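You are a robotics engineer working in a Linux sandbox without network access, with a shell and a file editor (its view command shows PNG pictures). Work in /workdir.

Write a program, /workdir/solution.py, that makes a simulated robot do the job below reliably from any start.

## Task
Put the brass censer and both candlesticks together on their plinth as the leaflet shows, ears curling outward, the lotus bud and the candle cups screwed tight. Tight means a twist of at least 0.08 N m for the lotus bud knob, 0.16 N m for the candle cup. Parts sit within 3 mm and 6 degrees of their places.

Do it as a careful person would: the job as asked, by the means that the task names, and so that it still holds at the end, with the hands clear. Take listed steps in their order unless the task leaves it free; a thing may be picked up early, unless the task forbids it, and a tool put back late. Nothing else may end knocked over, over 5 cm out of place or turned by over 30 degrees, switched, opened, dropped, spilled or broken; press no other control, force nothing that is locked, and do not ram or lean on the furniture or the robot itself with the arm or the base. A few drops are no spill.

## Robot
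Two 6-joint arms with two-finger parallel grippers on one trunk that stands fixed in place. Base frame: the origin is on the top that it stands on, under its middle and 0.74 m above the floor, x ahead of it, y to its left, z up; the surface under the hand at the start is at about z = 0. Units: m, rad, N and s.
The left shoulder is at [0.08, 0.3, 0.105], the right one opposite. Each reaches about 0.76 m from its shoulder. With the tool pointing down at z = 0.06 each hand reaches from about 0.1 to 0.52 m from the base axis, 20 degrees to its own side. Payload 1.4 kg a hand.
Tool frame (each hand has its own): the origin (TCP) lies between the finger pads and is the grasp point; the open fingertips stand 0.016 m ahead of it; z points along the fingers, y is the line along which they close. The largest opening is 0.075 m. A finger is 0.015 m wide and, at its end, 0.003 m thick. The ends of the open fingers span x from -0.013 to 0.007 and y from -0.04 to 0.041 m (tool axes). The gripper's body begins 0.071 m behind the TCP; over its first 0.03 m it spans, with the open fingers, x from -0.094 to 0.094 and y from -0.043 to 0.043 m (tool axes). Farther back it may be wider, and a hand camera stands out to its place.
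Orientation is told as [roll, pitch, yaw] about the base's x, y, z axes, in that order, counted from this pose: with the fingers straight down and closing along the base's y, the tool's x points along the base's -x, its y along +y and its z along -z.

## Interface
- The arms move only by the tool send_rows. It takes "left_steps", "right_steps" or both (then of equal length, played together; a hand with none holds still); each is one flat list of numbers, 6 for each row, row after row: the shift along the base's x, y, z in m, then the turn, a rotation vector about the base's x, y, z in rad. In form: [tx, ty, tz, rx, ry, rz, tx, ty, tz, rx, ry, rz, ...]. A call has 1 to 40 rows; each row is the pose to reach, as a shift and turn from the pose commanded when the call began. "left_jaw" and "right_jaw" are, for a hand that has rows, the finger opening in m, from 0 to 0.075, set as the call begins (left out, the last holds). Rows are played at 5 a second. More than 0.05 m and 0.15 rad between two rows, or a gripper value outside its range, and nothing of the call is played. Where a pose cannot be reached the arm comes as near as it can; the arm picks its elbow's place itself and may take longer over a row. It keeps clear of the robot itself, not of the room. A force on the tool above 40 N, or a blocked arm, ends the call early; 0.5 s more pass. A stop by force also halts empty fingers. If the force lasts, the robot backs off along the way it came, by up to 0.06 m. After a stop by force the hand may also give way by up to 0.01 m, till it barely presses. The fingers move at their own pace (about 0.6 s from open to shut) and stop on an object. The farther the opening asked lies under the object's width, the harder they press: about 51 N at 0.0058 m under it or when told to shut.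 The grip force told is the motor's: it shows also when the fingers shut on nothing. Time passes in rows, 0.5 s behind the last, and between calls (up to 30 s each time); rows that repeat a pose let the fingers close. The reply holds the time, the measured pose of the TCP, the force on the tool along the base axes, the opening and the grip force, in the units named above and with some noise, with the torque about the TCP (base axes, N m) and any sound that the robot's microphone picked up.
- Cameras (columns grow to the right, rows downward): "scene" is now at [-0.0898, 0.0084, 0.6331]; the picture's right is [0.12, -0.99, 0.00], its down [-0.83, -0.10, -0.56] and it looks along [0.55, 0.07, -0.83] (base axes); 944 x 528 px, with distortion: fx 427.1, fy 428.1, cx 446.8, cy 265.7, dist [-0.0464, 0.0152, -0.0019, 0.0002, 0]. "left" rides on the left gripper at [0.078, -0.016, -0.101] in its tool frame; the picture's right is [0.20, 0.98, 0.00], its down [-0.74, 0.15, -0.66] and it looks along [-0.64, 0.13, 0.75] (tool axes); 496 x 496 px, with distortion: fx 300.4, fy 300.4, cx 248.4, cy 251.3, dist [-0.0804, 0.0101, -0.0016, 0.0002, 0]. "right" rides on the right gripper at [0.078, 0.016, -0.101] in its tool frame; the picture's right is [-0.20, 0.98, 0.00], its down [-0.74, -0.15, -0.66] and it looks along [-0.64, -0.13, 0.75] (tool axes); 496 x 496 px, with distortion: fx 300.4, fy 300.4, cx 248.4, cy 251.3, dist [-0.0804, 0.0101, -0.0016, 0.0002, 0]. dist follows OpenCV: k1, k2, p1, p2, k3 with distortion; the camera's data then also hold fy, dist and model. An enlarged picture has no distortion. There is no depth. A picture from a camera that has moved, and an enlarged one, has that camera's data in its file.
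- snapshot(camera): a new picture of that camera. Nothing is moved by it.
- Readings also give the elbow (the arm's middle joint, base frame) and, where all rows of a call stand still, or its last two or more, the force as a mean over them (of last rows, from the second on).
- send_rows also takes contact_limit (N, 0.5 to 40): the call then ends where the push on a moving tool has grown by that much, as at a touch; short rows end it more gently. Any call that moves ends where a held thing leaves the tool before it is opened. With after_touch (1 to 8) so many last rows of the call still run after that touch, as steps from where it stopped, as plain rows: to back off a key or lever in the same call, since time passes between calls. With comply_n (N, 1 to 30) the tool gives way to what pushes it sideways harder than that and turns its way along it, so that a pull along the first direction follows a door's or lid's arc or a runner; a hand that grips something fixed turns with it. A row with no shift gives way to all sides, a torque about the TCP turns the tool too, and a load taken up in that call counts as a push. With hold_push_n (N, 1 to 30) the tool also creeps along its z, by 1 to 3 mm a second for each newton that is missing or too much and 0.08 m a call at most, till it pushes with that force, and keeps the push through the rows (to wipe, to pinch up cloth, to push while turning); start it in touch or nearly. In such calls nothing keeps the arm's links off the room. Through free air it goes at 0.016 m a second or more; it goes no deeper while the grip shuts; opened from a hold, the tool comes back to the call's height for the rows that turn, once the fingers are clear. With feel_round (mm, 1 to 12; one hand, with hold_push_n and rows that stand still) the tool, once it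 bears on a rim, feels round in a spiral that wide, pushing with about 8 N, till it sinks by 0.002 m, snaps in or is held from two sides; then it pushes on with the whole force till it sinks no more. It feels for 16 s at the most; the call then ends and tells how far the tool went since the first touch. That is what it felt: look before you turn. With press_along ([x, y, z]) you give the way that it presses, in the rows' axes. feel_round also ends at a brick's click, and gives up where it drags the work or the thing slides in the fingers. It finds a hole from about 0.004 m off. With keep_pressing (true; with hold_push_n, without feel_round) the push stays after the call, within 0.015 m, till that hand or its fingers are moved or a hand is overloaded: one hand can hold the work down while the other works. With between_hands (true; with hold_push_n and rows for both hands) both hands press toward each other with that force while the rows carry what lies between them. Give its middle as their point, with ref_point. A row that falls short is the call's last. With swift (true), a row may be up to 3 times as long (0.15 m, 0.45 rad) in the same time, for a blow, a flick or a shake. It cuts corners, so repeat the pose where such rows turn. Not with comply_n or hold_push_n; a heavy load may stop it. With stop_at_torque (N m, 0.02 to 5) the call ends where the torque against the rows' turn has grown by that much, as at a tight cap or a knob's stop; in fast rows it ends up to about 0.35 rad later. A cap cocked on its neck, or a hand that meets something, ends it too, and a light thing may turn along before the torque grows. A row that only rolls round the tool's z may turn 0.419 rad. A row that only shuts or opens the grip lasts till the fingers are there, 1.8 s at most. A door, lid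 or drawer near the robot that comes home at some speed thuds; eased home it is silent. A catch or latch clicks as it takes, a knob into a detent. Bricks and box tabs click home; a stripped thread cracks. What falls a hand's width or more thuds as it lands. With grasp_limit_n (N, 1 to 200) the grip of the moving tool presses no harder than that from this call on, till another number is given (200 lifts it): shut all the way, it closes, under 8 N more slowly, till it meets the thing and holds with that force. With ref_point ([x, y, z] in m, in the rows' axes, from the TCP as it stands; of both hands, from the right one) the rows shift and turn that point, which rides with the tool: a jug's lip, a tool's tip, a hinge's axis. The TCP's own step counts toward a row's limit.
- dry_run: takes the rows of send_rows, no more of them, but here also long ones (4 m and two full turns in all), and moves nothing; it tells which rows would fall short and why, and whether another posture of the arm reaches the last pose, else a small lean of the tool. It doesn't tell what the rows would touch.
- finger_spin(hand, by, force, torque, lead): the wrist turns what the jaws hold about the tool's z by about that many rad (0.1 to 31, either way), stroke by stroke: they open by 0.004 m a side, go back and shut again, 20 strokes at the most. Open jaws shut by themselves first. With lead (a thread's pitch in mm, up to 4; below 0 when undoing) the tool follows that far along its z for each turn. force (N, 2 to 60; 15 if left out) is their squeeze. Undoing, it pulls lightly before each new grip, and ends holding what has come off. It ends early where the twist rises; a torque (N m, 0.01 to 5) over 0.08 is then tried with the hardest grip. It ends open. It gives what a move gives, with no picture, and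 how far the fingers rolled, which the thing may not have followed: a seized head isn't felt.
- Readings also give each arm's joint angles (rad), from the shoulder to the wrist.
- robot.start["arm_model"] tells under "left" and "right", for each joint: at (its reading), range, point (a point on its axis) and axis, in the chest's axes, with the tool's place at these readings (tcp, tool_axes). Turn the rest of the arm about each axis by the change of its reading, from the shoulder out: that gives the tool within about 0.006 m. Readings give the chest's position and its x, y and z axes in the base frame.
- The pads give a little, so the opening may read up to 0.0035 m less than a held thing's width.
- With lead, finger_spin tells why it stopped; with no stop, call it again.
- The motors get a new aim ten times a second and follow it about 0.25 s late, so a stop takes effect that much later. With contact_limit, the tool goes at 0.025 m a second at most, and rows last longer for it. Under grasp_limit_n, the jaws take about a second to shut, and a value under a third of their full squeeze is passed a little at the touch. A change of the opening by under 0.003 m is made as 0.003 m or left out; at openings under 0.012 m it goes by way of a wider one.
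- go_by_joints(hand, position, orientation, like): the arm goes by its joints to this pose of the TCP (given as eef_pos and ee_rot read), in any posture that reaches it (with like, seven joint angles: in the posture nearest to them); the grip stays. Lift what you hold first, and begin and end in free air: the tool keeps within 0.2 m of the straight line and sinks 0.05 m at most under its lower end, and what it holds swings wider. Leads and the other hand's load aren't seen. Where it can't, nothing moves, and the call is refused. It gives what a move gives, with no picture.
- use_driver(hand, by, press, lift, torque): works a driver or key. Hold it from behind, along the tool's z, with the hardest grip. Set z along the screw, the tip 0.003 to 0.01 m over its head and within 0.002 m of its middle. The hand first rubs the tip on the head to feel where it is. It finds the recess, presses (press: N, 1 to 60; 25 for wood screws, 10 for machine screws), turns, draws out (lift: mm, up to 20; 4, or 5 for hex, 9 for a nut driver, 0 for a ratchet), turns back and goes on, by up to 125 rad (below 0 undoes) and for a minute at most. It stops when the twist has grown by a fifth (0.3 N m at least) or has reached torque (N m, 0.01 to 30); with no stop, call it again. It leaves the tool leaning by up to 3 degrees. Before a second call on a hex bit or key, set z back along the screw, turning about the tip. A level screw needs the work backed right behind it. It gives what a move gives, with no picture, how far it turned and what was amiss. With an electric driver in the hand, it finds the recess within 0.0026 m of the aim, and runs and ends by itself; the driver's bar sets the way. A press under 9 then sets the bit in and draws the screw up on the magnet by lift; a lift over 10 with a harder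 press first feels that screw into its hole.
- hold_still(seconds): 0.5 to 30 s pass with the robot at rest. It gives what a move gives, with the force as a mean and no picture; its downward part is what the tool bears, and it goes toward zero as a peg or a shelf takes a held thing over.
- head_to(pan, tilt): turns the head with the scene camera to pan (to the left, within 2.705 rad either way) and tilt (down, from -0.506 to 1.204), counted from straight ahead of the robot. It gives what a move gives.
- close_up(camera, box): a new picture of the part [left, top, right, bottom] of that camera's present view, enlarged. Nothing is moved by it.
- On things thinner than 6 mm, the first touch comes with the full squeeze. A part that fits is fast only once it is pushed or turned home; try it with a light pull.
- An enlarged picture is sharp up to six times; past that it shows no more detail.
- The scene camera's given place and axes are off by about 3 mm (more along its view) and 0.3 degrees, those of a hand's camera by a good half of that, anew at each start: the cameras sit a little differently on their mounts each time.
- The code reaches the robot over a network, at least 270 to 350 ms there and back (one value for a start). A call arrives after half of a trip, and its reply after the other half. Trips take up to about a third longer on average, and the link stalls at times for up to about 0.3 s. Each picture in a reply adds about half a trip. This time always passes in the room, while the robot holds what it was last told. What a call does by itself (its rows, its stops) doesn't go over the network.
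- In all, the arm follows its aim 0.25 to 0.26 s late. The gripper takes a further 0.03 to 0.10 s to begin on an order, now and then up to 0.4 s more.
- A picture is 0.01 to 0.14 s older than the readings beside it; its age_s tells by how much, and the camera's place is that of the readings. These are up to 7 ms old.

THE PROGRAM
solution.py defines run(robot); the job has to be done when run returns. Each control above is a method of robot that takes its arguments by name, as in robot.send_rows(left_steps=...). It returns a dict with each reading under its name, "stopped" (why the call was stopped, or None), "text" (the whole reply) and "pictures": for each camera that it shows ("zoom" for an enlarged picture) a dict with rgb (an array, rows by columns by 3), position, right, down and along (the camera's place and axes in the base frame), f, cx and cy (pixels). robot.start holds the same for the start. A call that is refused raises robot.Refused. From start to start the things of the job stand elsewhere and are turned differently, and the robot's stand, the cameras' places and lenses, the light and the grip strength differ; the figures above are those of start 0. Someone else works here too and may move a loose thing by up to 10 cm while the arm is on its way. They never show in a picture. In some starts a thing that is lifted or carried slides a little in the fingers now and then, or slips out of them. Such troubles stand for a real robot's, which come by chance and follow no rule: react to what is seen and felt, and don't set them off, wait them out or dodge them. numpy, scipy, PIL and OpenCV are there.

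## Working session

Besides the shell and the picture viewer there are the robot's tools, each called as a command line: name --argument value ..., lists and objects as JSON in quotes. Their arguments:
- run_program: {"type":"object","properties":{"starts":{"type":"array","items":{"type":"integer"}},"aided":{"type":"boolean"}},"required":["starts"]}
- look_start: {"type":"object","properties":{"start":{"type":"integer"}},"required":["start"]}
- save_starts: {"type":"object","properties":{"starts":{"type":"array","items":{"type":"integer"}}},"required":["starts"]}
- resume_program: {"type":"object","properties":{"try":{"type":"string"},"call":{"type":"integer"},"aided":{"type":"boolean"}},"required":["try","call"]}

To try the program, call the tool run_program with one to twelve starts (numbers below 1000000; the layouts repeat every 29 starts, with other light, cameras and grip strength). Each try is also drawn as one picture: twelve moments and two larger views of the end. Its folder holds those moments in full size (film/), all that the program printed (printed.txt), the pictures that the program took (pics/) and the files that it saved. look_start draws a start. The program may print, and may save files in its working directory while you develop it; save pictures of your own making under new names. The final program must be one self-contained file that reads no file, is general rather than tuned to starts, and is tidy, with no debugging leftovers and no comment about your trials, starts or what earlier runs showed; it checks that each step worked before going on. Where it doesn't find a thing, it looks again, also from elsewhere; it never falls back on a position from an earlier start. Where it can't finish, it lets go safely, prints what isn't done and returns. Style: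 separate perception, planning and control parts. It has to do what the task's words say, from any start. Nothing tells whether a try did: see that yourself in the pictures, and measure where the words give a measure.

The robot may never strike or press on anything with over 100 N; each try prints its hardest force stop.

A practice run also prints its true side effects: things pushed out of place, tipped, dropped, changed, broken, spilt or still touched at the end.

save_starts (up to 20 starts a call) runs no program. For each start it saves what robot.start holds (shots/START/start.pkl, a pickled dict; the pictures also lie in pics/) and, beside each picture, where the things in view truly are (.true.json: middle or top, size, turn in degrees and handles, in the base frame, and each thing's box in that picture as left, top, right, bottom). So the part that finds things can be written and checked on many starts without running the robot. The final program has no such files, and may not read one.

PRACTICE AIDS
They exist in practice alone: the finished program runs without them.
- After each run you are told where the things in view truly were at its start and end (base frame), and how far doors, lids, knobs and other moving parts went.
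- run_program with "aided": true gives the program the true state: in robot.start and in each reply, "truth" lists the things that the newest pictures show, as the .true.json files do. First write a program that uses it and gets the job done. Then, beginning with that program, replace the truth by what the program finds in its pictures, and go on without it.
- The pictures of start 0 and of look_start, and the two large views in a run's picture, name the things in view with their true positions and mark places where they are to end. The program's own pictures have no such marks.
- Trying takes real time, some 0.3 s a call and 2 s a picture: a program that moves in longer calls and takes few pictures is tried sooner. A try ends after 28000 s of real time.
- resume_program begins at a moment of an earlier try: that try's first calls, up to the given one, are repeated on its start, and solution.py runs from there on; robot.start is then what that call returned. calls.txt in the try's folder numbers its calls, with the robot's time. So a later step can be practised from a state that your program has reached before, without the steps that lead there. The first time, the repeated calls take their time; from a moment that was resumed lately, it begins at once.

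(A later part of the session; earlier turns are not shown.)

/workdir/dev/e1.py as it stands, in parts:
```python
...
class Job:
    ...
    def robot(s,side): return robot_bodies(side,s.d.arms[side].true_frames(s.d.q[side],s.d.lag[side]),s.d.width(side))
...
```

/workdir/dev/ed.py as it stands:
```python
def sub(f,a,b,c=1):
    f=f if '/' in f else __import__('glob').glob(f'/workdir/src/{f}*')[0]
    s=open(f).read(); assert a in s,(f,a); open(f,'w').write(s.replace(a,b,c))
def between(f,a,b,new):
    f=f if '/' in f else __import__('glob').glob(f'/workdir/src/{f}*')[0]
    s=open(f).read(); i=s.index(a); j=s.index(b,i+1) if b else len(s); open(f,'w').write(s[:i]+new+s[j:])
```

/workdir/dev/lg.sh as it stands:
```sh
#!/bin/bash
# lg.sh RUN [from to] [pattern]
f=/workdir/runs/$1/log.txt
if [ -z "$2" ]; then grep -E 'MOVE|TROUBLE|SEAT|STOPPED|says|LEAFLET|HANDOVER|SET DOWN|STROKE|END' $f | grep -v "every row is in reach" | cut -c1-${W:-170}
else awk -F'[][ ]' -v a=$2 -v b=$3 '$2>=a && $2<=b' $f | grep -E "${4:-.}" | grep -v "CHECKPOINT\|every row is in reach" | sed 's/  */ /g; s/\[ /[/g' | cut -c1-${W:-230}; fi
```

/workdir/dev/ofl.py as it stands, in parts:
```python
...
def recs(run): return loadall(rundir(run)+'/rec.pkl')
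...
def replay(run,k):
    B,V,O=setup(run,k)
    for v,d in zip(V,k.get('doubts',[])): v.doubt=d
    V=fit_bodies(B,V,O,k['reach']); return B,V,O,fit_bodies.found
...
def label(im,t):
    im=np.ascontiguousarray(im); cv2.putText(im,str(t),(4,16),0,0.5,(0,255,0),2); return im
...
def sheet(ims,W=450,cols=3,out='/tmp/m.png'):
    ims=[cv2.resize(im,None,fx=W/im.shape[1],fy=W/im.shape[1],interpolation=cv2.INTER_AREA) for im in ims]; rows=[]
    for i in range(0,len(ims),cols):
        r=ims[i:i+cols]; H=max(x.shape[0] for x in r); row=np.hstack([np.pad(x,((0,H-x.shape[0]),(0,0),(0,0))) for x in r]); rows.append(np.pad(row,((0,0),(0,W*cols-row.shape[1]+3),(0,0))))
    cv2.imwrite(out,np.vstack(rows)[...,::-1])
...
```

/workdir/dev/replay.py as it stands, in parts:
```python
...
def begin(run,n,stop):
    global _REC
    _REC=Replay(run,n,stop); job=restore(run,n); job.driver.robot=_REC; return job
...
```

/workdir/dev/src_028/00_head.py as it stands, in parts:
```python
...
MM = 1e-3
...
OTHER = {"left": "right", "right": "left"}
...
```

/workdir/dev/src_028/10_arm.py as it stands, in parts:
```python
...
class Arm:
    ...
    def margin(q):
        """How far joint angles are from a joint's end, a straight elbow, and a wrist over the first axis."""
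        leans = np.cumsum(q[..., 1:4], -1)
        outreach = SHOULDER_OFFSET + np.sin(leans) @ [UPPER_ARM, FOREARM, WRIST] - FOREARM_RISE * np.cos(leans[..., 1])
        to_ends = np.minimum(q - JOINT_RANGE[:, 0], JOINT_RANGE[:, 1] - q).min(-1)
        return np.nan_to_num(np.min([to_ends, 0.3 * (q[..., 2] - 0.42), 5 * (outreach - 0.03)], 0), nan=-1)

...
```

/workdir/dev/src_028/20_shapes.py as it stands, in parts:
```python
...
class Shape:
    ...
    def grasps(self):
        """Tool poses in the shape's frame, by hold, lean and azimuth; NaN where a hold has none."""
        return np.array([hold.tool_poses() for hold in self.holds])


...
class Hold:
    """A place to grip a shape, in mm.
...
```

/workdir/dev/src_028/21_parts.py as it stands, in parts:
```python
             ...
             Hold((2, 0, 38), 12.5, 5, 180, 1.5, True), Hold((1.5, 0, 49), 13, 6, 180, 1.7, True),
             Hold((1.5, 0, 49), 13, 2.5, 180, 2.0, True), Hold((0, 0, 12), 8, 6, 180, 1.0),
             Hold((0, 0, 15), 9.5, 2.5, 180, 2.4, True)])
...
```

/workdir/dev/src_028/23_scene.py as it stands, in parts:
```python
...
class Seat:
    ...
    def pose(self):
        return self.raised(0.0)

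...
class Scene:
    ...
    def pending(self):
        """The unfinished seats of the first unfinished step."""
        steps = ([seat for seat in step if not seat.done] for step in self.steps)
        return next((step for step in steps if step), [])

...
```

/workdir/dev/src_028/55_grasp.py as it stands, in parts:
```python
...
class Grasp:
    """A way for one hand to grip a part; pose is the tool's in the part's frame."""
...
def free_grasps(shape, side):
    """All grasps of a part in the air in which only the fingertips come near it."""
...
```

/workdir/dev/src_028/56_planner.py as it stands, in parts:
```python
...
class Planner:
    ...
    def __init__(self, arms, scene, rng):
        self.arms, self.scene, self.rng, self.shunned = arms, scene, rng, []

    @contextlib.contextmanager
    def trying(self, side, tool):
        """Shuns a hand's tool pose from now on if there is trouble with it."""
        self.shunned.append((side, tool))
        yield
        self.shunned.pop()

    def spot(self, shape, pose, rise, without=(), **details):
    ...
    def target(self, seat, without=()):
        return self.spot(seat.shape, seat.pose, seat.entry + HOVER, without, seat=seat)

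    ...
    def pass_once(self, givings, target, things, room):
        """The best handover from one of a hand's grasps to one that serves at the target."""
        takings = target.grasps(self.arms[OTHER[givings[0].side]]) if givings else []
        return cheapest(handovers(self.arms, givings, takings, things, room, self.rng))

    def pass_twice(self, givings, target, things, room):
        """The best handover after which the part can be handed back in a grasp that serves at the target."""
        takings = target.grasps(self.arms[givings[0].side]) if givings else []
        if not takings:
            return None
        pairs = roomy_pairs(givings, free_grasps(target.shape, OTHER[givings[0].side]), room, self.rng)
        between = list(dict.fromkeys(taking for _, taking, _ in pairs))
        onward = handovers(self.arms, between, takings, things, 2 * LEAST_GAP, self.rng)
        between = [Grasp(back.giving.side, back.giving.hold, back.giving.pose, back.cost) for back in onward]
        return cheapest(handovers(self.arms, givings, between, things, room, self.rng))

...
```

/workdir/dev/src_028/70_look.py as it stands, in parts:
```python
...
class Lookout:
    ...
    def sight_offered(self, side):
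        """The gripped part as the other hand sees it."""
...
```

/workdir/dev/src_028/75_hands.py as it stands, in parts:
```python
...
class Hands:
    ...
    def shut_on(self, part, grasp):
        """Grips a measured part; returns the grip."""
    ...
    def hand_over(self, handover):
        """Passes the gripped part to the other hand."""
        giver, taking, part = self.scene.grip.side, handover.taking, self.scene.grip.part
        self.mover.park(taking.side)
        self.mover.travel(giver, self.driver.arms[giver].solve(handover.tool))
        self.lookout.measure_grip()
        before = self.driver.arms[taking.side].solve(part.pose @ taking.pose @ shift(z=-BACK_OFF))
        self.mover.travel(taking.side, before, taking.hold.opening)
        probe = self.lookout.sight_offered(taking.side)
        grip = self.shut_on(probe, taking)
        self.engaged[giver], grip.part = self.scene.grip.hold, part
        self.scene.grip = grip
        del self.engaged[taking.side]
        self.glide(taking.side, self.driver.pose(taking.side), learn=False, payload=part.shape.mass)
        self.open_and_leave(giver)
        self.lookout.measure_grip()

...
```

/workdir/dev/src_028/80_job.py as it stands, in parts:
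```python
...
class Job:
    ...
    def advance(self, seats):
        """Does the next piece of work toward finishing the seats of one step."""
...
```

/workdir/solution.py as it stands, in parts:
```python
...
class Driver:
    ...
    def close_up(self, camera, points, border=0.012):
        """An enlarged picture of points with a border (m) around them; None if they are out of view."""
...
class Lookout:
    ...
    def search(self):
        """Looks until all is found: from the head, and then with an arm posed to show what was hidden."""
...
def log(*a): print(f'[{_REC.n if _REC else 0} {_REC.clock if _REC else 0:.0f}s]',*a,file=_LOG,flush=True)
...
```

```bash
cd /workdir && W=220 dev/lg.sh 028_start54 581 606 | grep -v "scan\|CHECK"; grep -h " shut " runs/028_start54/log.txt runs/028_start49/log.txt | awk '{printf "%s %s | ", $1,$4}'; echo; cat src/20_shapes.py | sed -n '/^class Hold/,$p'; cat src/22_hand.py
```

```text
[581 1029s] grip r ear [-0.7 -0.2 0.1 0.6 -1.2 0.1] 0.82 52:0.80,48:0.88,167:0.81 ERR[1.2 -0.9 -1.1] cam[-0.3 0.2 0. ] cam[0.1 -0.3 -0.3]
[581 1029s] HANDOVER 5.1 5 [0.3 0.003 0.226]
[585 1040s] grip r ear [-0.8 -0.6 0.3 -0.3 -0.2 0.3] 0.77 125:0.77,46:0.77 ERR[-1. -1.4 -0.8] cam[-0.7 -0.5 -0.6]
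[587 1046s] offered r ear [0.3 -0.1 0.5 -0.2 -0. 0.1] 0.82 128:0.82 ERR[-0.7 -1.5 -0.2] cam[-0.2 0.1 -0.3]
[590 1051s] at grasp [-1.5 -0.4 0.4 0.1 0.1 0.2]
[591 1053s] shut 0.0 39.1
[591 1053s] TROUBLE the fingers have not shut on the censer ear
[594 1058s] HANDOVER 5.1 5 [0.275 0.055 0.233]
[598 1065s] grip r ear [-0.3 0.1 -0. 0.3 -0.2 -0.5] 0.79 117:0.77,46:0.85 ERR[-1.1 -1.1 0.3] cam[-0.9 -0.6 -0.8]
[600 1072s] offered r ear [0.3 -0.4 0.4 0.2 0.1 0.1] 0.78 123:0.78 ERR[-0.7 -1.5 0.5] cam[-0.2 0.2 -0.2]
[604 1078s] at grasp [-1.3 -1.1 -0.1 -0.3 0.1 -0.1]
[605 1080s] shut 0.0 38.3
[605 1080s] TROUBLE the fingers have not shut on the censer ear
[111 0.043 | [156 0.0053 | [193 0.0055 | [230 0.0552 | [276 0.0552 | [313 0.0235 | [337 0.0231 | [360 0.0231 | [379 0.0231 | [383 0.0235 | [387 0.0231 | [391 0.0235 | [395 0.0231 | [399 0.0235 | [407 0.0231 | [411 0.0235 | [415 0.0231 | [419 0.0235 | [423 0.0231 | [427 0.0235 | [435 0.0231 | [439 0.0235 | [443 0.0233 | [447 0.0235 | [451 0.0237 | [455 0.0235 | [463 0.0237 | [467 0.0233 | [489 0.0233 | [493 0.0235 | [497 0.0235 | [517 0.0076 | [561 0.0086 | [574 0.0073 | [591 0.0 | [591 the | [605 0.0 | [605 the | [628 0.0 | [628 the | [652 0.0 | [652 the | [675 0.0 | [675 the | [699 0.0 | [699 the | [756 0.0105 | [769 0.0 | [769 the | [785 0.0 | [785 the | [809 0.0 | [809 the | [833 0.0 | [833 the | [857 0.0 | [857 the | [881 0.0 | [881 the | [905 0.0 | [905 the | [940 0.0105 | [955 0.0 | [955 the | [971 0.0 | [971 the | [997 0.0 | [997 the | [1021 0.0 | [1021 the | [202 0.0429 | [242 0.0051 | [283 0.0051 | [327 0.0556 | [365 0.0556 | [401 0.0235 | [422 0.0235 | [442 0.0232 | [446 0.0235 | [450 0.0232 | [454 0.0235 | [458 0.023 | [462 0.0235 | [470 0.0232 | [474 0.0235 | [478 0.0232 | [482 0.0235 | [486 0.0232 | [490 0.0235 | [498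 0.0232 | [502 0.0235 | [506 0.0232 | [510 0.0235 | [514 0.0232 | [518 0.0235 | [540 0.0235 | [544 0.0232 | [548 0.0235 | [552 0.0232 | [556 0.0235 | [560 0.0235 | [564 0.0235 | [568 0.0235 | [589 0.0076 | [683 0.0076 | [696 0.0073 | [713 0.0 | [713 the | [726 0.0 | [726 the | [749 0.0 | [749 the | [775 0.0 | [775 the | [799 0.0 | [799 the | [826 0.0 | [826 the | [878 0.01 | [893 0.0 | [893 the | [909 0.0 | [909 the | [936 0.0 | [936 the | [961 0.0 | [961 the | [990 0.0 | [990 the | [1014 0.0 | [1014 the | [1041 0.0 | [1041 the | [1076 0.01 | [1091 0.0 | [1091 the | [1107 0.0 | [1107 the | [1132 0.0 | [1132 the | [1157 0.0 | [1157 the | 
class Hold:
    """A place to grip a shape, in mm.

    point lies midway between the two pads, which are width apart. The fingers' ends
    reach depth below it. every is the turn (degrees) between the azimuths that fit.
    give is by how many degrees the pads turn the part as they shut; at a slanted hold that is more.
    """

    def __init__(self, point, width, depth, every=15, cost=0.0, slanted=False):
        self.point, self.width, self.depth = np.array(point) * MM, width * MM, depth * MM
        self.fits = (np.round(AZIMUTHS / DEG) - 90 * slanted) % every == 0
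        self.opening = min(WIDE_OPEN, self.width + 18 * MM)
        self.cost, self.slanted, self.give = cost, slanted, 4.0 if slanted else 1.2

    def tool_pose(self, lean, azimuth):
        """The tool in the shape's frame, leaning from the shape's axis toward azimuth."""
        pad = shift((self.depth - 6 * MM) * np.sin(lean), 0,
                    max(self.depth * np.cos(lean), min(self.depth, 7 * MM)) - FINGER_END)
        return shift(*self.point) @ turn(2, azimuth) @ turn(1, -lean) @ FINGERS_DOWN @ pad

    def tool_poses(self):
        poses = np.array([self.tool_pose(lean, AZIMUTHS) for lean in LEANS])
        poses[:, ~self.fits] = np.nan
        return poses


def bar(rungs, thickness):
    """A flat curved bar from rungs across it, each (x, z, x, z) in mm."""
    return sum((plate(np.reshape([a, b], (4, 2)), thickness) for a, b in zip(rungs, rungs[1:])), [])


def disc(x, z, radius, thickness):
    angles = np.arange(24) * np.pi / 12
    return plate(np.c_[x + radius * np.cos(angles), z + radius * np.sin(angles)], thickness)


def solid(*layers):
    """A convex grey piece from layers of (z, x span, y span) in mm."""
    return [Piece(np.array([(x, y, z) for z, xs, ys in layers for x in xs for y in ys]) * MM, "robot", None)]


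def strut(start, end, width):
    """A square bar between two points in mm."""
    along = unit(np.subtract(end, start))
    across = unit(np.cross(along, [0.1, 1, 0.1]))
    spokes = np.array([across, np.cross(along, across)]) * width / 2
    corners = [tip + a * spokes[0] + b * spokes[1] for tip in (start, end) for a in (-1, 1) for b in (-1, 1)]
    return [Piece(np.array(corners) * MM, "robot", None)]


def finger(sign):
    """One finger in the tool's frame with the jaws shut."""
    def out(thickness):
        return 0, sign * thickness
    pieces = (solid((15, (-6, 6.5), out(3)), (-20, (-35, 6.5), out(14)))
              + solid((-20, (-35, 6.5), out(14)), (-41, (-65, 6.5), out(21)))
              + solid((-41, (-65, 6.5), out(21)), (-55, (-98, 6.5), out(27)), (-66, (-98, 6.5), out(27))))
    return Shape("finger", pieces, gap=5 * MM)


LENS, LENS_AXIS = np.array([78, -16, -101]) * MM, np.array([-0.64, 0.13, 0.75])


def palm(sign):
    """The gripper's body, with the camera on its bracket, in the tool's frame."""
    lens = LENS * [1, sign, 1] / MM
    back = lens - 12 * LENS_AXIS * [1, sign, 1]
    motor = lathe([(30, -200), (30, -95)], "robot", None, 12)[0]
    motor.corners[:, 0] -= HAND_OFFSET
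    return Shape("palm", solid((-60, (-100, 7), (-43, 43)), (-95, (-95, 3), (-43, 43))) + [motor]
                 + strut(lens, 2 * back - lens, 24) + strut(back, np.array([-20, 0, -125]), 10), gap=9 * MM)


FINGERS = {sign: finger(sign) for sign in (-1, 1)}
PALMS = {"left": palm(1), "right": palm(-1)}
LIMBS = [Shape(name, sum((block(*spans, "robot", None) for spans in boxes), []), gap=20 * MM) for name, boxes in (
    ("shoulder", [((-35, 52), 80, (-105, 35))]),
    ("upper arm", [(66, 80, (-33, 60)), (60, 54, (60, 215)), (68, 84, (215, 298))]),
    ("forearm", [((-75, 35), 84, (-33, 35)), ((-96, -10), 84, (20, 90)), ((-98, -24), 64, (90, 180)),
                 ((-96, -24), 74, (180, 278))]),
    ("wrist", [((-33, 32), 74, (-32, 108)), ((-97, -33), 66, (38, 106))]))]
MOUNTS = Shape("arm mounts", sum((block((24, 96), (y - 100, y + 100), (0, 60), "robot", None) for y in (-300, 300)), []))


def hand_bodies(side, tool, width):
    return [Body(FINGERS[sign], tool @ shift(y=sign * width / 2)) for sign in (-1, 1)] + [Body(PALMS[side], tool)]


def robot_bodies(side, frames, width):
    """The bodies of one arm at these joint frames and jaw opening."""
    return hand_bodies(side, frames[6], width) + [Body(shape, frame) for shape, frame in zip(LIMBS, frames)]
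```

```bash
cd /workdir && cat /tmp/v1.py /tmp/v2.py; python3 - <<'EOF'
exec(open('/workdir/dev/ofl.py').read())
for r in recs('028_start54')[580:606]:
    print(r['n'],r['name'],{k:(v if not isinstance(v,list) or len(v)<7 else len(v)//6) for k,v in r['args'].items()},r['reply'].get('left_width'),r['reply'].get('right_width'))
EOF
```

```text
exec(open('/workdir/dev/ofl.py').read())
def rawpic(run,n):
    f=picfiles(run)[n]; im=cv2.imread(f)[...,::-1]; return label((255*(im/255.)**0.75).astype(np.uint8),n)
if __name__=='__main__':
    run=sys.argv[1]; ns=[int(a) for a in sys.argv[2:]]
    R={r['n']:r for r in recs(run)}
    ims=[]
    for n in ns:
        if n in picfiles(run):
            cam=R[n]['args'].get('camera'); f=picfiles(run)[n]; im=cv2.imread(f)[...,::-1]
            if cam!='scene': im=im[::-1,::-1]
            ims.append(label((255*(im/255.)**0.75).astype(np.uint8),f'{n} {cam}'))
    sheet(ims,400,min(4,len(ims)))
exec(open('/workdir/dev/ofl.py').read())
run=sys.argv[1]; ims=[]
for a in sys.argv[2:]:
    n,i=(a.split(':')+['0'])[:2]; K=[k for k in fits(run) if k['n']==int(n)]
    k=max(K,key=lambda k:k['support'][0]) if i=='b' else K[int(i)]
    ims+=show_fit(run,k,400)
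sheet(ims,400,min(4,len(ims)))
581 close_up {'camera': 'right', 'box': [212, 84, 295, 268]} None None
582 send_rows {'right_steps': 22} 0.0073 0.0256
583 send_rows {'left_steps': 12} 0.0073 0.0256
584 close_up {'camera': 'scene', 'box': [255, 168, 343, 256]} None None
585 close_up {'camera': 'left', 'box': [206, 134, 289, 276]} None None
586 send_rows {'right_jaw': 0.031000000000000003, 'right_steps': 21} 0.0073 0.0307
587 close_up {'camera': 'right', 'box': [178, 73, 286, 257]} None None
588 send_rows {'right_steps': 4} 0.0073 0.0307
589 send_rows {'right_steps': 4} 0.0073 0.0307
590 send_rows {'right_steps': 2} 0.0073 0.0307
591 send_rows {'right_jaw': 0.0, 'right_steps': 4} 0.0073 0.0
592 send_rows {'right_steps': 2} 0.0073 0.0
593 send_rows {'right_jaw': 0.031000000000000003, 'right_steps': 4} 0.0073 0.0309
594 send_rows {'right_steps': 5} 0.0073 0.0311
595 send_rows {'right_steps': 21} 0.0073 0.0311
596 send_rows {'left_steps': 5} 0.0073 0.0311
597 close_up {'camera': 'scene', 'box': [216, 186, 304, 274]} None None
598 close_up {'camera': 'left', 'box': [205, 135, 288, 278]} None None
599 send_rows {'right_jaw': 0.031000000000000003, 'right_steps': 23} 0.0073 0.0311
600 close_up {'camera': 'right', 'box': [176, 66, 289, 258]} None None
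601 send_rows {'right_steps': 4} 0.0073 0.0311
602 send_rows {'right_steps': 4} 0.0073 0.0311
603 send_rows {'right_steps': 2} 0.0073 0.0311
604 send_rows {'right_steps': 2} 0.0073 0.0311
605 send_rows {'right_jaw': 0.0, 'right_steps': 4} 0.0073 0.0
606 send_rows {'right_steps': 2} 0.0073 0.0
```

```bash
cd /workdir && python3 - <<'EOF'
import glob,re,collections
C=collections.defaultdict(list)
for f in sorted(glob.glob('runs/02[3-8]_*/log.txt')):
    L=open(f).read().split('\n'); last=None; cur=None
    for l in L:
        m=re.search(r'MOVE (\w+ \w+) \[.*?\] (\w+) (\d+) (\d+)',l)
        if m: cur=m.group(1); last=('take',m.group(3),m.group(4))
        m=re.search(r'HANDOVER \S+ (\d+)',l)
        if m: last=('hand',m.group(1),'')
        m=re.search(r' shut (\S+) ',l)
        if m and last and 'ear' in (cur or '') and 'TROUBLE' not in l:
            C[last[:2]].append((f.split('/')[1].replace('_start',':'),last[2],float(m.group(1))*1000)); last=None
for k in sorted(C): print(k,len(C[k]),' '.join(f'{a}/{b}={w:.1f}' for a,b,w in C[k] if k[1] in '34567' or k[0]=='hand')[:900])
EOF
cat > /tmp/look.py <<'EOF'
import numpy as np
def run(robot):
    def shots():
        robot.close_up(camera='scene',box=[240,155,360,275])
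        robot.close_up(camera='left',box=[170,100,330,300])
        robot.close_up(camera='right',box=[150,150,350,350])
    shots()
    for w in (0.02,0.013,0.0):
        r=robot.send_rows(right_steps=[0.0]*24,right_jaw=w); print(w,r['right_width'],r['right_eef_pos'],r['left_eef_pos'])
        shots()
EOF
cp solution.py /tmp/solution_028.py; cp /tmp/look.py solution.py
```

```text
('hand', '0') 14 025:11/=7.4 025:13/=7.6 025:13/=7.3 025:2/=7.4 025:27/=7.3 025:35/=7.4 026:40/=12.2 026:40/=12.9 026:40/=12.5 026:40/=7.3 026:62/=7.4 027:18/=7.2 027:20/=7.4 027:44/=7.3
('hand', '1') 7 025:13/=8.1 026:32/=7.6 027:16/=8.6 027:25/=8.5 027:28/=8.4 028:31/=7.7 028:57/=8.3
('hand', '2') 6 025:13/=9.2 025:2/=9.1 025:27/=9.2 025:35/=9.4 027:22/=9.1 028:52/=9.3
('hand', '3') 2 025:10/=12.4 028:39/=12.6
('hand', '4') 1 027:43/=12.2
('hand', '5') 38 025:11/=0.0 027:24/=0.0 027:25/=0.0 027:25/=12.1 028:49/=0.0 028:49/=0.0 028:49/=0.0 028:49/=0.0 028:49/=0.0 028:49/=0.0 028:49/=0.0 028:49/=0.0 028:49/=0.0 028:49/=0.0 028:49/=0.0 028:49/=0.0 028:49/=0.0 028:49/=0.0 028:49/=0.0 028:49/=0.0 028:49/=0.0 028:54/=0.0 028:54/=0.0 028:54/=0.0 028:54/=0.0 028:54/=0.0 028:54/=0.0 028:54/=0.0 028:54/=0.0 028:54/=0.0 028:54/=0.0 028:54/=0.0 028:54/=0.0 028:54/=0.0 028:54/=0.0 028:54/=0.0 028:54/=0.0 028:54/=0.0
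('hand', '6') 15 026:32/=7.2 026:40/=7.6 026:62/=7.4 027:16/=7.3 027:18/=7.2 027:20/=7.2 027:25/=6.9 027:25/=7.4 027:28/=7.2 027:43/=7.1 027:44/=7.3 028:31/=7.4 028:49/=7.3 028:54/=7.3 028:57/=7.5
('take', '0') 49 
('take', '1') 21 
('take', '2') 8 
('take', '3') 1 025:1/75=13.9
('take', '6') 1 027:24/68=7.3
('take', '7') 5 027:25/105=10.0 028:49/90=10.0 028:49/98=10.0 028:54/90=10.5 028:54/98=10.5
```

resume_program --try "028_start54" --call 590 --aided true

```text
start 54: the program ran to its end; ended at 1063 s after 15 calls; force stops 0; side effects: al ear is still touched; picture: runs/029_start54/film.png
truly, at the start (base frame, m): altar plinth middle [0.251, -0.209, 0.013], turned -93.0 degrees; censer stand middle [0.4, -0.167, 0.028], turned -46.0 degrees; censer bowl middle [0.348, 0.059, 0.038], turned -87.0 degrees; censer ear middle [0.201, -0.476, 0.048], turned -58.0 degrees; censer ear middle [0.239, -0.452, 0.048], turned -58.0 degrees; censer lid middle [0.21, -0.712, 0.022], turned -88.0 degrees; candlestick foot middle [0.348, 0.201, 0.074], turned -100.0 degrees; fluted stem middle [0.125, 0.049, 0.025], turned 161.0 degrees; drip pan middle [0.472, 0.079, 0.008], turned 171.0 degrees; plain neck middle [0.352, 0.313, 0.019], turned 129.0 degrees; candlestick foot middle [0.444, -0.34, 0.074], turned -93.0 degrees; fluted stem middle [0.431, -0.514, 0.025], turned -71.0 degrees; drip pan middle [0.478, -0.637, 0.008], turned -43.0 degrees; plain neck middle [0.55, -0.488, 0.019], turned 69.0 degrees; lotus bud knob middle [0.058, -0.466, 0.013], turned -141.0 degrees; candle cup middle [0.441, -0.071, 0.017], turned -80.0 degrees
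truly, at the end (base frame, m): altar plinth middle [0.251, -0.209, 0.013], turned -93.0 degrees; censer stand middle [0.25, -0.208, 0.048], turned -93.0 degrees; censer bowl middle [0.25, -0.207, 0.103], turned -94.0 degrees; censer ear middle [0.254, -0.141, 0.139], turned 86.0 degrees; censer ear middle [0.317, -0.028, 0.232], turned -83.0 degrees; censer lid middle [0.251, -0.208, 0.155], turned -62.0 degrees; candlestick foot middle [0.257, -0.077, 0.094], turned -133.0 degrees; fluted stem middle [0.125, 0.049, 0.025], turned 161.0 degrees; drip pan middle [0.472, 0.079, 0.008], turned 171.0 degrees; plain neck middle [0.352, 0.313, 0.019], turned 129.0 degrees; candlestick foot middle [0.244, -0.34, 0.094], turned 54.0 degrees; fluted stem middle [0.431, -0.514, 0.025], turned -71.0 degrees; lotus bud knob middle [0.251, -0.208, 0.188], turned 173.0 degrees; candle cup middle [0.441, -0.071, 0.017], turned -80.0 degrees; candle cup middle [0.296, -0.546, 0.017], turned -155.0 degrees; altar set leaflet middle [0.618, -0.212, 0.133], turned -85.0 degrees
0.02 0.0195 [0.306, -0.0461, 0.2515] [0.3092, 0.0115, 0.2266]
0.013 0.0126 [0.306, -0.0459, 0.2506] [0.3092, 0.0115, 0.2264]
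0.0 0.0 [0.3054, -0.0444, 0.2467] [0.3089, 0.0114, 0.2264]
```

```bash
cd /workdir && cp /tmp/solution_028.py solution.py; ls runs/029_start54/pics | tail -14; python3 - <<'EOF'
exec(open('/workdir/dev/ofl.py').read())
fs=sorted(glob.glob('/workdir/runs/029_start54/pics/*.png'),key=lambda f:int(os.path.basename(f).split('_')[0]))[-12:]
ims=[label((255*(cv2.imread(f)[...,::-1]/255.)**0.7).astype(np.uint8),os.path.basename(f)) for f in fs]
sheet([ims[i] for i in (0,1,2,6,7,8,9,10,11)],480,3)
EOF
```

```text
653_zoom.json
653_zoom.png
655_zoom.json
655_zoom.png
656_zoom.json
656_zoom.png
657_zoom.json
657_zoom.png
659_zoom.json
659_zoom.png
660_zoom.json
660_zoom.png
661_zoom.json
661_zoom.png
```

View /tmp/m.png

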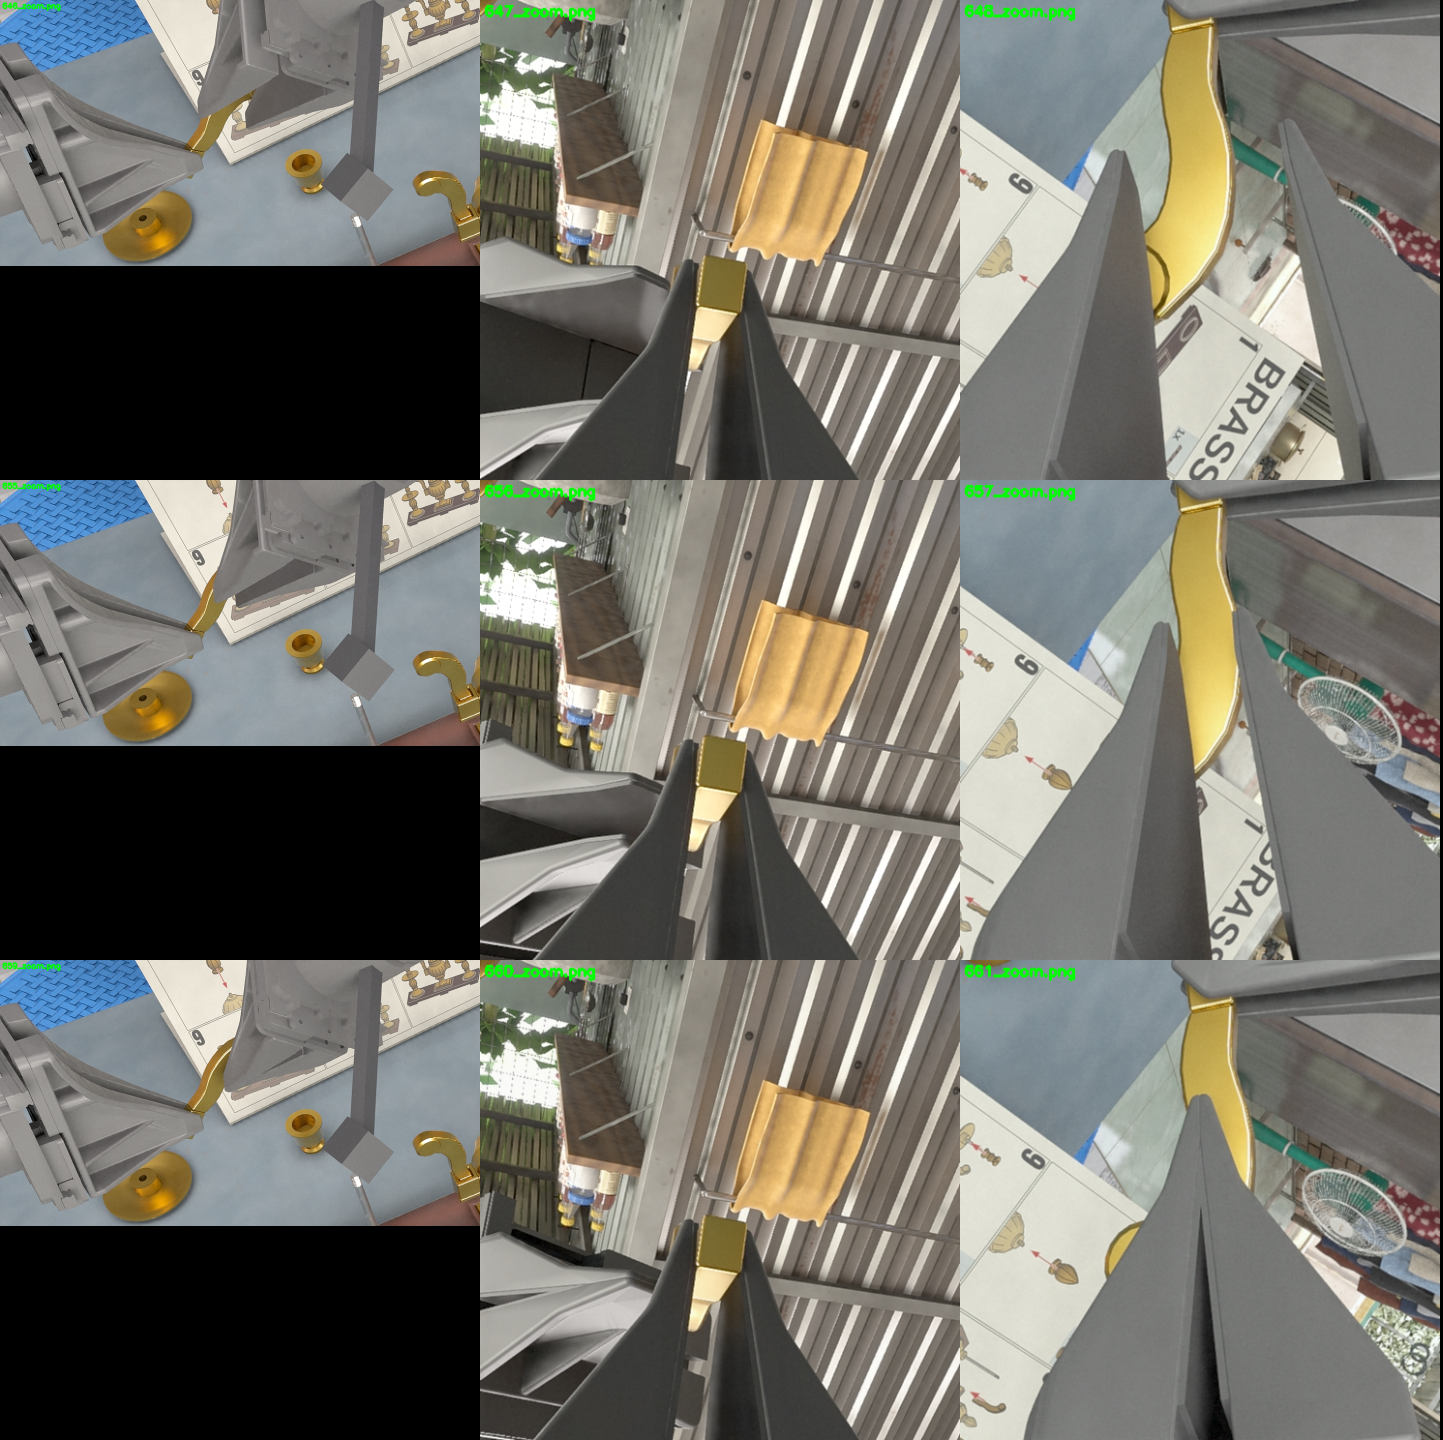

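```bash
cd /workdir && cat > /tmp/e4.py <<'EOF'
exec(open('/workdir/dev/ed.py').read())
sub('21',"Hold((1.5, 0, 49), 13, 2.5, 180, 2.0, True)","Hold((1.5, 0, 49), 13, 2.5, 180, 4.0, True)")
sub('56','''        self.arms, self.scene, self.rng, self.shunned = arms, scene, rng, []

    @contextlib.contextmanager
    def trying(self, side, tool):
        """Shuns a hand's tool pose from now on if there is trouble with it."""
        self.shunned.append((side, tool))
        yield
        self.shunned.pop()
''','''        self.arms, self.scene, self.rng = arms, scene, rng
        self.shunned, self.missed = [], collections.Counter()

    @contextlib.contextmanager
    def trying(self, side, tool):
        """Shuns a hand's tool pose from now on if there is trouble with it."""
        self.shunned.append((side, tool))
        yield
        self.shunned.pop()

    @contextlib.contextmanager
    def trying_in_air(self, hold):
        """Makes a hold dearer for handovers from now on if there is trouble with it."""
        self.missed[hold] += 1
        yield
        self.missed[hold] -= 1

    def in_air(self, grasps):
        """The grasps that reach far enough around a part to take it from the other hand."""
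        return [Grasp(grasp.side, grasp.hold, grasp.pose, grasp.cost + 2 * self.missed[grasp.hold])
                for grasp in grasps if grasp.hold.depth > 3 * MM]
''')
sub('56',"takings = target.grasps(self.arms[OTHER[givings[0].side]]) if givings else []","takings = self.in_air(target.grasps(self.arms[OTHER[givings[0].side]])) if givings else []")
sub('56',"takings = target.grasps(self.arms[givings[0].side]) if givings else []","takings = self.in_air(target.grasps(self.arms[givings[0].side])) if givings else []")
sub('56',"free_grasps(target.shape, OTHER[givings[0].side]), room","self.in_air(free_grasps(target.shape, OTHER[givings[0].side])), room")
sub('75','''        probe = self.lookout.sight_offered(taking.side)
        grip = self.shut_on(probe, taking)
''','''        with self.planner.trying_in_air(taking.hold):
            grip = self.shut_on(self.lookout.sight_offered(taking.side), taking)
''')
EOF
python3 /tmp/e4.py; cat dev/plan_ck.py; grep CHECK runs/028_start54/log.txt | awk '{printf "%s ",$4}'; echo; grep CHECK runs/028_start49/log.txt | awk '{printf "%s ",$4}'
```

```text
exec(open('/workdir/dev/ofl.py').read())
def log(*a): pass
def lean_deg(g): return round(np.arccos(-g.pose[2,2])/DEG)
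def dry(job,verbose=False):
    sc,pl,ARMS=job.scene,job.planner,job.driver.arms; out=[]; n=0
    while (seats:=sc.pending()) and n<32:
        n+=1; sh=seats[0].shape; nm=sh.name.split()[-1]; t0=time.time()
        def force(seat):
            b=seat.part or next((b for b in sc.loose if b.shape is sh),None) or Body(sh,None); b.pose=seat.pose; sc.fill(seat,b); seat.tight=True
        if seats[0].part: seats[0].tight=True; continue
        if not any(b.shape is sh for b in sc.loose): out.append(nm+'?'); force(seats[0]); continue
        try: m=pl.next_move(seats)
        except Trouble as e: out.append(nm.upper()+'!take'); force(seats[0]); continue
        g=m.grasp; tag=f"{nm}:{g.side[0]}{lean_deg(g)}/{g.cost:.0f}"
        if m.seat is None: out.append(nm.upper()+'!plan'); force(seats[0]); continue
        sc.forget(m.part); sc.grip=Grip(g.side,m.part,g.hold,inverse(g.pose))
        for k in range(4):
            if sp:=pl.target(m.seat).spin_for(ARMS[g.side],sc.grip): break
            h=pl.handover(sc.grip,m.seat)
            if not h: tag+='!HAND'; continue
            g=h.taking; tag+=f">{g.side[0]}{lean_deg(g)}h{sh.holds.index(g.hold)}/{h.cost:.0f}"; sc.grip=Grip(g.side,m.part,g.hold,inverse(g.pose))
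        m.part.pose=m.seat.pose@turn(2,sp[0] if sp else 0); sc.fill(m.seat,m.part)
        if m.seat.base is None: tag+='R'
        if m.seat.twist:
            for P,L in((3,10),(16,5)):
                s=pl.stroke(m.seat,P,L); tag+=f"[{s.grasp.side[0]}{(s.begin-s.end)/DEG:.0f}]" if s else '[NONE]'
            m.seat.tight=True
        if time.time()-t0>6: tag+=f'({time.time()-t0:.0f}s)'
        if verbose or g.cost>6 or '[' in tag or 'R' in tag or '>' in tag or '!' in tag: out.append(tag)
    return ' '.join(out)
def survey_ck(run):
    l=[l for l in open(rundir(run)+'/log.txt') if 'CHECKPOINT' in l and 'survey' in l]
    return restore(os.path.basename(rundir(run)),int(l[0].split()[3])) if l else None
if __name__=='__main__':
    for a in sys.argv[1:]:
        t0=time.time(); job=restore(a.split(':')[0],int(a.split(':')[1])) if ':' in a else survey_ck(a)
        print(a,dry(job) if job else 'no survey',f'{time.time()-t0:.0f}s',flush=True)
98 114 145 159 182 196 219 233 265 279 302 316 328 340 367 506 522 549 566 581 591 605 628 652 675 699 729 759 769 785 809 833 857 881 905 931 945 955 971 997 
164 205 230 245 269 286 316 330 354 368 391 404 429 577 594 672 688 703 713 726 749 775 799 826 854 881 893 909 936 961 990 1014 1041 1067 1079 1091 1107 1132 
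```

```bash
cd /workdir && W=200 dev/lg.sh 028_start26 600 690 | grep -v "settle\|scan\|CHECK" | cut -c1-190
```

```text
[600 1055s] home [0.7 0.5 1.6 0.2 -0.5 -0.1] [1.1, -0.1, 5.7]
[606 1060s] inspect r ear [0.4 0.8 0.2 -1.6 0. -1.5] 0.82 74:0.83,72:0.82 ERR[0.4 0.6 -1.5] | stack [-0. -0.6 -0. 0. 0. -0. ] 0.73 142:0.68,170:0.73,68:0.86 cam[-0.5 0.3 -0.8] cam[0. 0. 0.1]
[606 1060s] inspect r ear [0.4 0.6 1.2 -2. 0.1 -1.7] 0.85 72:0.85,73:0.86 ERR[0.5 0.7 -0.6] | stack [0.1 -0.4 -0. 0. 0. -0. ] 0.73 145:0.68,170:0.72,66:0.85 cam[-0.4 0.2 -0.4] cam[0.1 0.1 0.
[606 1060s] SEAT censer ear [1.5 0.2 1.6] 1.6
[606 1060s] MOVE fluted stem [0.312 -0.134 0. ] right 0 38 1.0 (True, array([0.289, 0.143, 0.056]))
[612 1074s] blob right [0.267 0.022 0.02 ] 0.017 None
[615 1077s] locate stem [0. 0.3 -0. 0. 0. -0. ] 0.85 156:0.84,191:0.87 ERR[-1. 0.6 -0. ] cam[-0.1 0.1 0.1]
[618 1082s] at grasp [-0.3 -1.2 1.2 -0.3 0.3 -0.4]
[619 1084s] shut 0.0231 54.8
[620 1086s] lifted [0.9 0.7 0.6 0.3 -0.4 -0.1] 0.0231
[622 1086s] grip stem [-1. 0.1 0.5 -0.5 0.4 0.3] 0.82 105:0.86,166:0.80 ERR[0.2 -0.4 -0. ] cam[0. 0. -0.]
[626 1093s] watch left [-0.15 0.03 0.2 ]
[630 1100s] grip stem [-2.5 -0.3 -1.2 0.1 -0.9 0.2] 0.80 140:0.77,154:0.79,157:0.84 ERR[-0.1 -0. 0. ] | stack [-0. 0.5 -0. 0.1 0. 0. ] 0.77 117:0.81,70:0.75,57:0.70 cam[0.4 0.4 0.9] cam[-2.5
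[630 1100s] TROUBLE the right arm cannot follow its way
[630 1100s] TROUBLE the right arm cannot follow its way
[643 1123s] watch left [-0.08 0.11 0.18]
[647 1128s] grip stem [-2.4 -0.8 -1.1 -0.5 0.1 0.1] 0.81 164:0.78,106:0.78,152:0.85 ERR[0.1 0.3 0.6] | stack [0.4 -0.6 -0. 0.1 -0. 0. ] 0.76 128:0.81,64:0.73,72:0.71 cam[-0.8 -0.8 -0. ] cam[
[647 1128s] TROUBLE the right arm cannot follow its way
[647 1128s] TROUBLE the right arm cannot follow its way
[651 1128s] plinth linth [6.2 2.3 -0. -0. 0. -1.1] 0.89 124:0.89,90:0.89,63:0.89 ERR[-0.8 0.3 3.5]
[662 1150s] watch left [-0.06 0.18 0.14]
[666 1154s] grip stem [-2. -0.6 -1. 0.1 -0.2 0.1] 0.82 163:0.80,91:0.81,151:0.86 ERR[0.2 0. 0.5] | stack [0. -0.1 -0. 0.1 -0. 0. ] 0.71 132:0.80,58:0.53,77:0.71 cam[-0.4 -0.8 0.2] cam[-1.7 -
[666 1154s] TROUBLE the right arm cannot follow its way
[666 1154s] TROUBLE the right arm cannot follow its way
[670 1154s] plinth linth [6.3 2.3 -0. -0. 0. -1.1] 0.89 124:0.89,95:0.89,65:0.89 ERR[-0.7 0.3 3.5]
[681 1176s] watch left [-0.06 0.14 0.18]
[685 1181s] grip stem [-1.3 -0.5 -1.7 0. -0.4 0.1] 0.82 150:0.79,139:0.82,179:0.86 ERR[0.6 -0.4 0.4] | stack [0.1 0.1 -0. 0. 0. 0. ] 0.74 127:0.80,72:0.61,83:0.78 cam[-0.5 -1.2 -0.2] cam[-1.
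```

```bash
cd /workdir && cat dev/replay.py; grep CHECK runs/028_start26/log.txt | awk '{printf "%s ",$4}'
```

```text
exec(open('/workdir/dev/ofl.py').read())
import traceback,warnings
class Done(BaseException): pass
class Replay:
    class Refused(Exception): pass
    def __init__(s,run,n,stop): s.run,s.n,s.stop=run,n,stop; s.R={r['n']:r for r in recs(run)}; s.truth=None
    def __getattr__(s,name):
        if name.startswith('__'): raise AttributeError
        def f(**k):
            s.n+=1
            if s.n>s.stop: raise Done()
            r=s.R[s.n]
            if r['name']!=name: print('DIVERGED',s.n,name,r['name']); raise Done()
            rep=dict(r['reply']); rep['pictures']={}
            if rep.get('truth'): s.truth=rep['truth']
            if r['npic'] and name in('snapshot','close_up'): rep['pictures']={'zoom' if name=='close_up' else k['camera']:load(picfiles(s.run)[s.n])}
            return rep
        return f
def mm(step): return (np.array(step)/np.repeat([MM,DEG],3)).round(1)
def checkpoint(*a): pass
def begin(run,n,stop):
    global _REC
    _REC=Replay(run,n,stop); job=restore(run,n); job.driver.robot=_REC; return job
def log(*a): print(f'[{_REC.n}]',*a)
def log_fit(L,tag,bodies,views,fitted,prior,without,reach):
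    log('  ',tag,[(b.shape.name[-5:],mm(difference(b.pose,p[1])),round(b.support,2)) for b,p in zip(bodies,prior)])
if __name__=='__main__':
    run,n,stop=sys.argv[1],int(sys.argv[2]),int(sys.argv[3])
    job=begin(run,n,stop)
    try:
        while True:
            try: job.advance(job.scene.pending())
            except Trouble as t: print('TROUBLE',t); job.recover(1)
    except Done: pass
102 111 129 154 169 194 209 232 246 272 288 313 327 356 499 516 568 584 606 622 630 630 647 647 666 666 718 732 758 772 796 810 836 850 873 888 917 932 958 1065 1072 1092 1121 1224 
```

```bash
cd /workdir && cat > /tmp/r1.py <<'EOF'
exec(open('/workdir/dev/replay.py').read().rsplit("if __name__",1)[0])
job=begin('028_start26',622,631); job.planner.missed=collections.Counter()
try: job.advance(job.scene.pending())
except Trouble as t:
    tb=sys.exc_info()[2]
    while tb.tb_next: tb=tb.tb_next; print(tb.tb_frame.f_code.co_name,tb.tb_lineno)
    L=tb.tb_frame.f_locals; q=np.array(L['q']); print(q, L['arm'].margin(q)); print('now',job.driver.q['right'],L['arm'].margin(job.driver.q['right']), L['last'])
    print(L['poses'][:,:3,3], job.driver.pose('right')[:3,3], job.driver.correction['right'])
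EOF
python3 /tmp/r1.py
```

```text
[624]   scan scene []
[625]   scan right [('stem', 1.0, 0.71, 0.21)]
[626]   watch left [-0.15  0.03  0.2 ]
[630]    grip [(' stem', array([-2.5, -0.3, -1.2,  0.1, -0.9,  0.2]), 0.8), ('stack', array([-0. ,  0.5, -0. ,  0.1,  0. ,  0. ]), 0.77)]
advance 41
deliver 61
put 180
line_up 204
glide 17
glide 173
trace 147
[[   nan    nan    nan    nan    nan    nan]
 [1.0822 0.6063 0.5908 1.2749 1.5538 0.0524]
 [1.0821 0.5922 0.6316 1.25   1.5525 0.0529]
 [1.0819 0.5802 0.6682 1.2273 1.5512 0.0534]
 [1.0818 0.5698 0.7018 1.2061 1.5499 0.054 ]
 [1.0817 0.5607 0.7329 1.1861 1.5486 0.0545]
 [1.0816 0.5525 0.762  1.167  1.5472 0.055 ]
 [1.0815 0.5495 0.7732 1.1596 1.5467 0.0552]] [-1.      0.0512  0.0635  0.0745  0.0845  0.0939  0.1026  0.106 ]
now [1.0845 0.6342 0.5147 1.32   1.5558 0.0515] 0.028412121669104454 [nan nan nan nan nan nan]
[[0.2876 0.1358 0.2532]
 [0.2875 0.1361 0.2495]
 [0.2875 0.1364 0.2457]
 [0.2875 0.1367 0.2419]
 [0.2875 0.1369 0.2381]
 [0.2874 0.1372 0.2343]
 [0.2874 0.1375 0.2306]
 [0.2874 0.1376 0.229 ]] [0.2876 0.1357 0.2555] [[ 1.     -0.0023  0.001  -0.0027]
 [ 0.0023  1.      0.0014 -0.0014]
 [-0.001  -0.0014  1.     -0.0008]
 [ 0.      0.      0.      1.    ]]
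```

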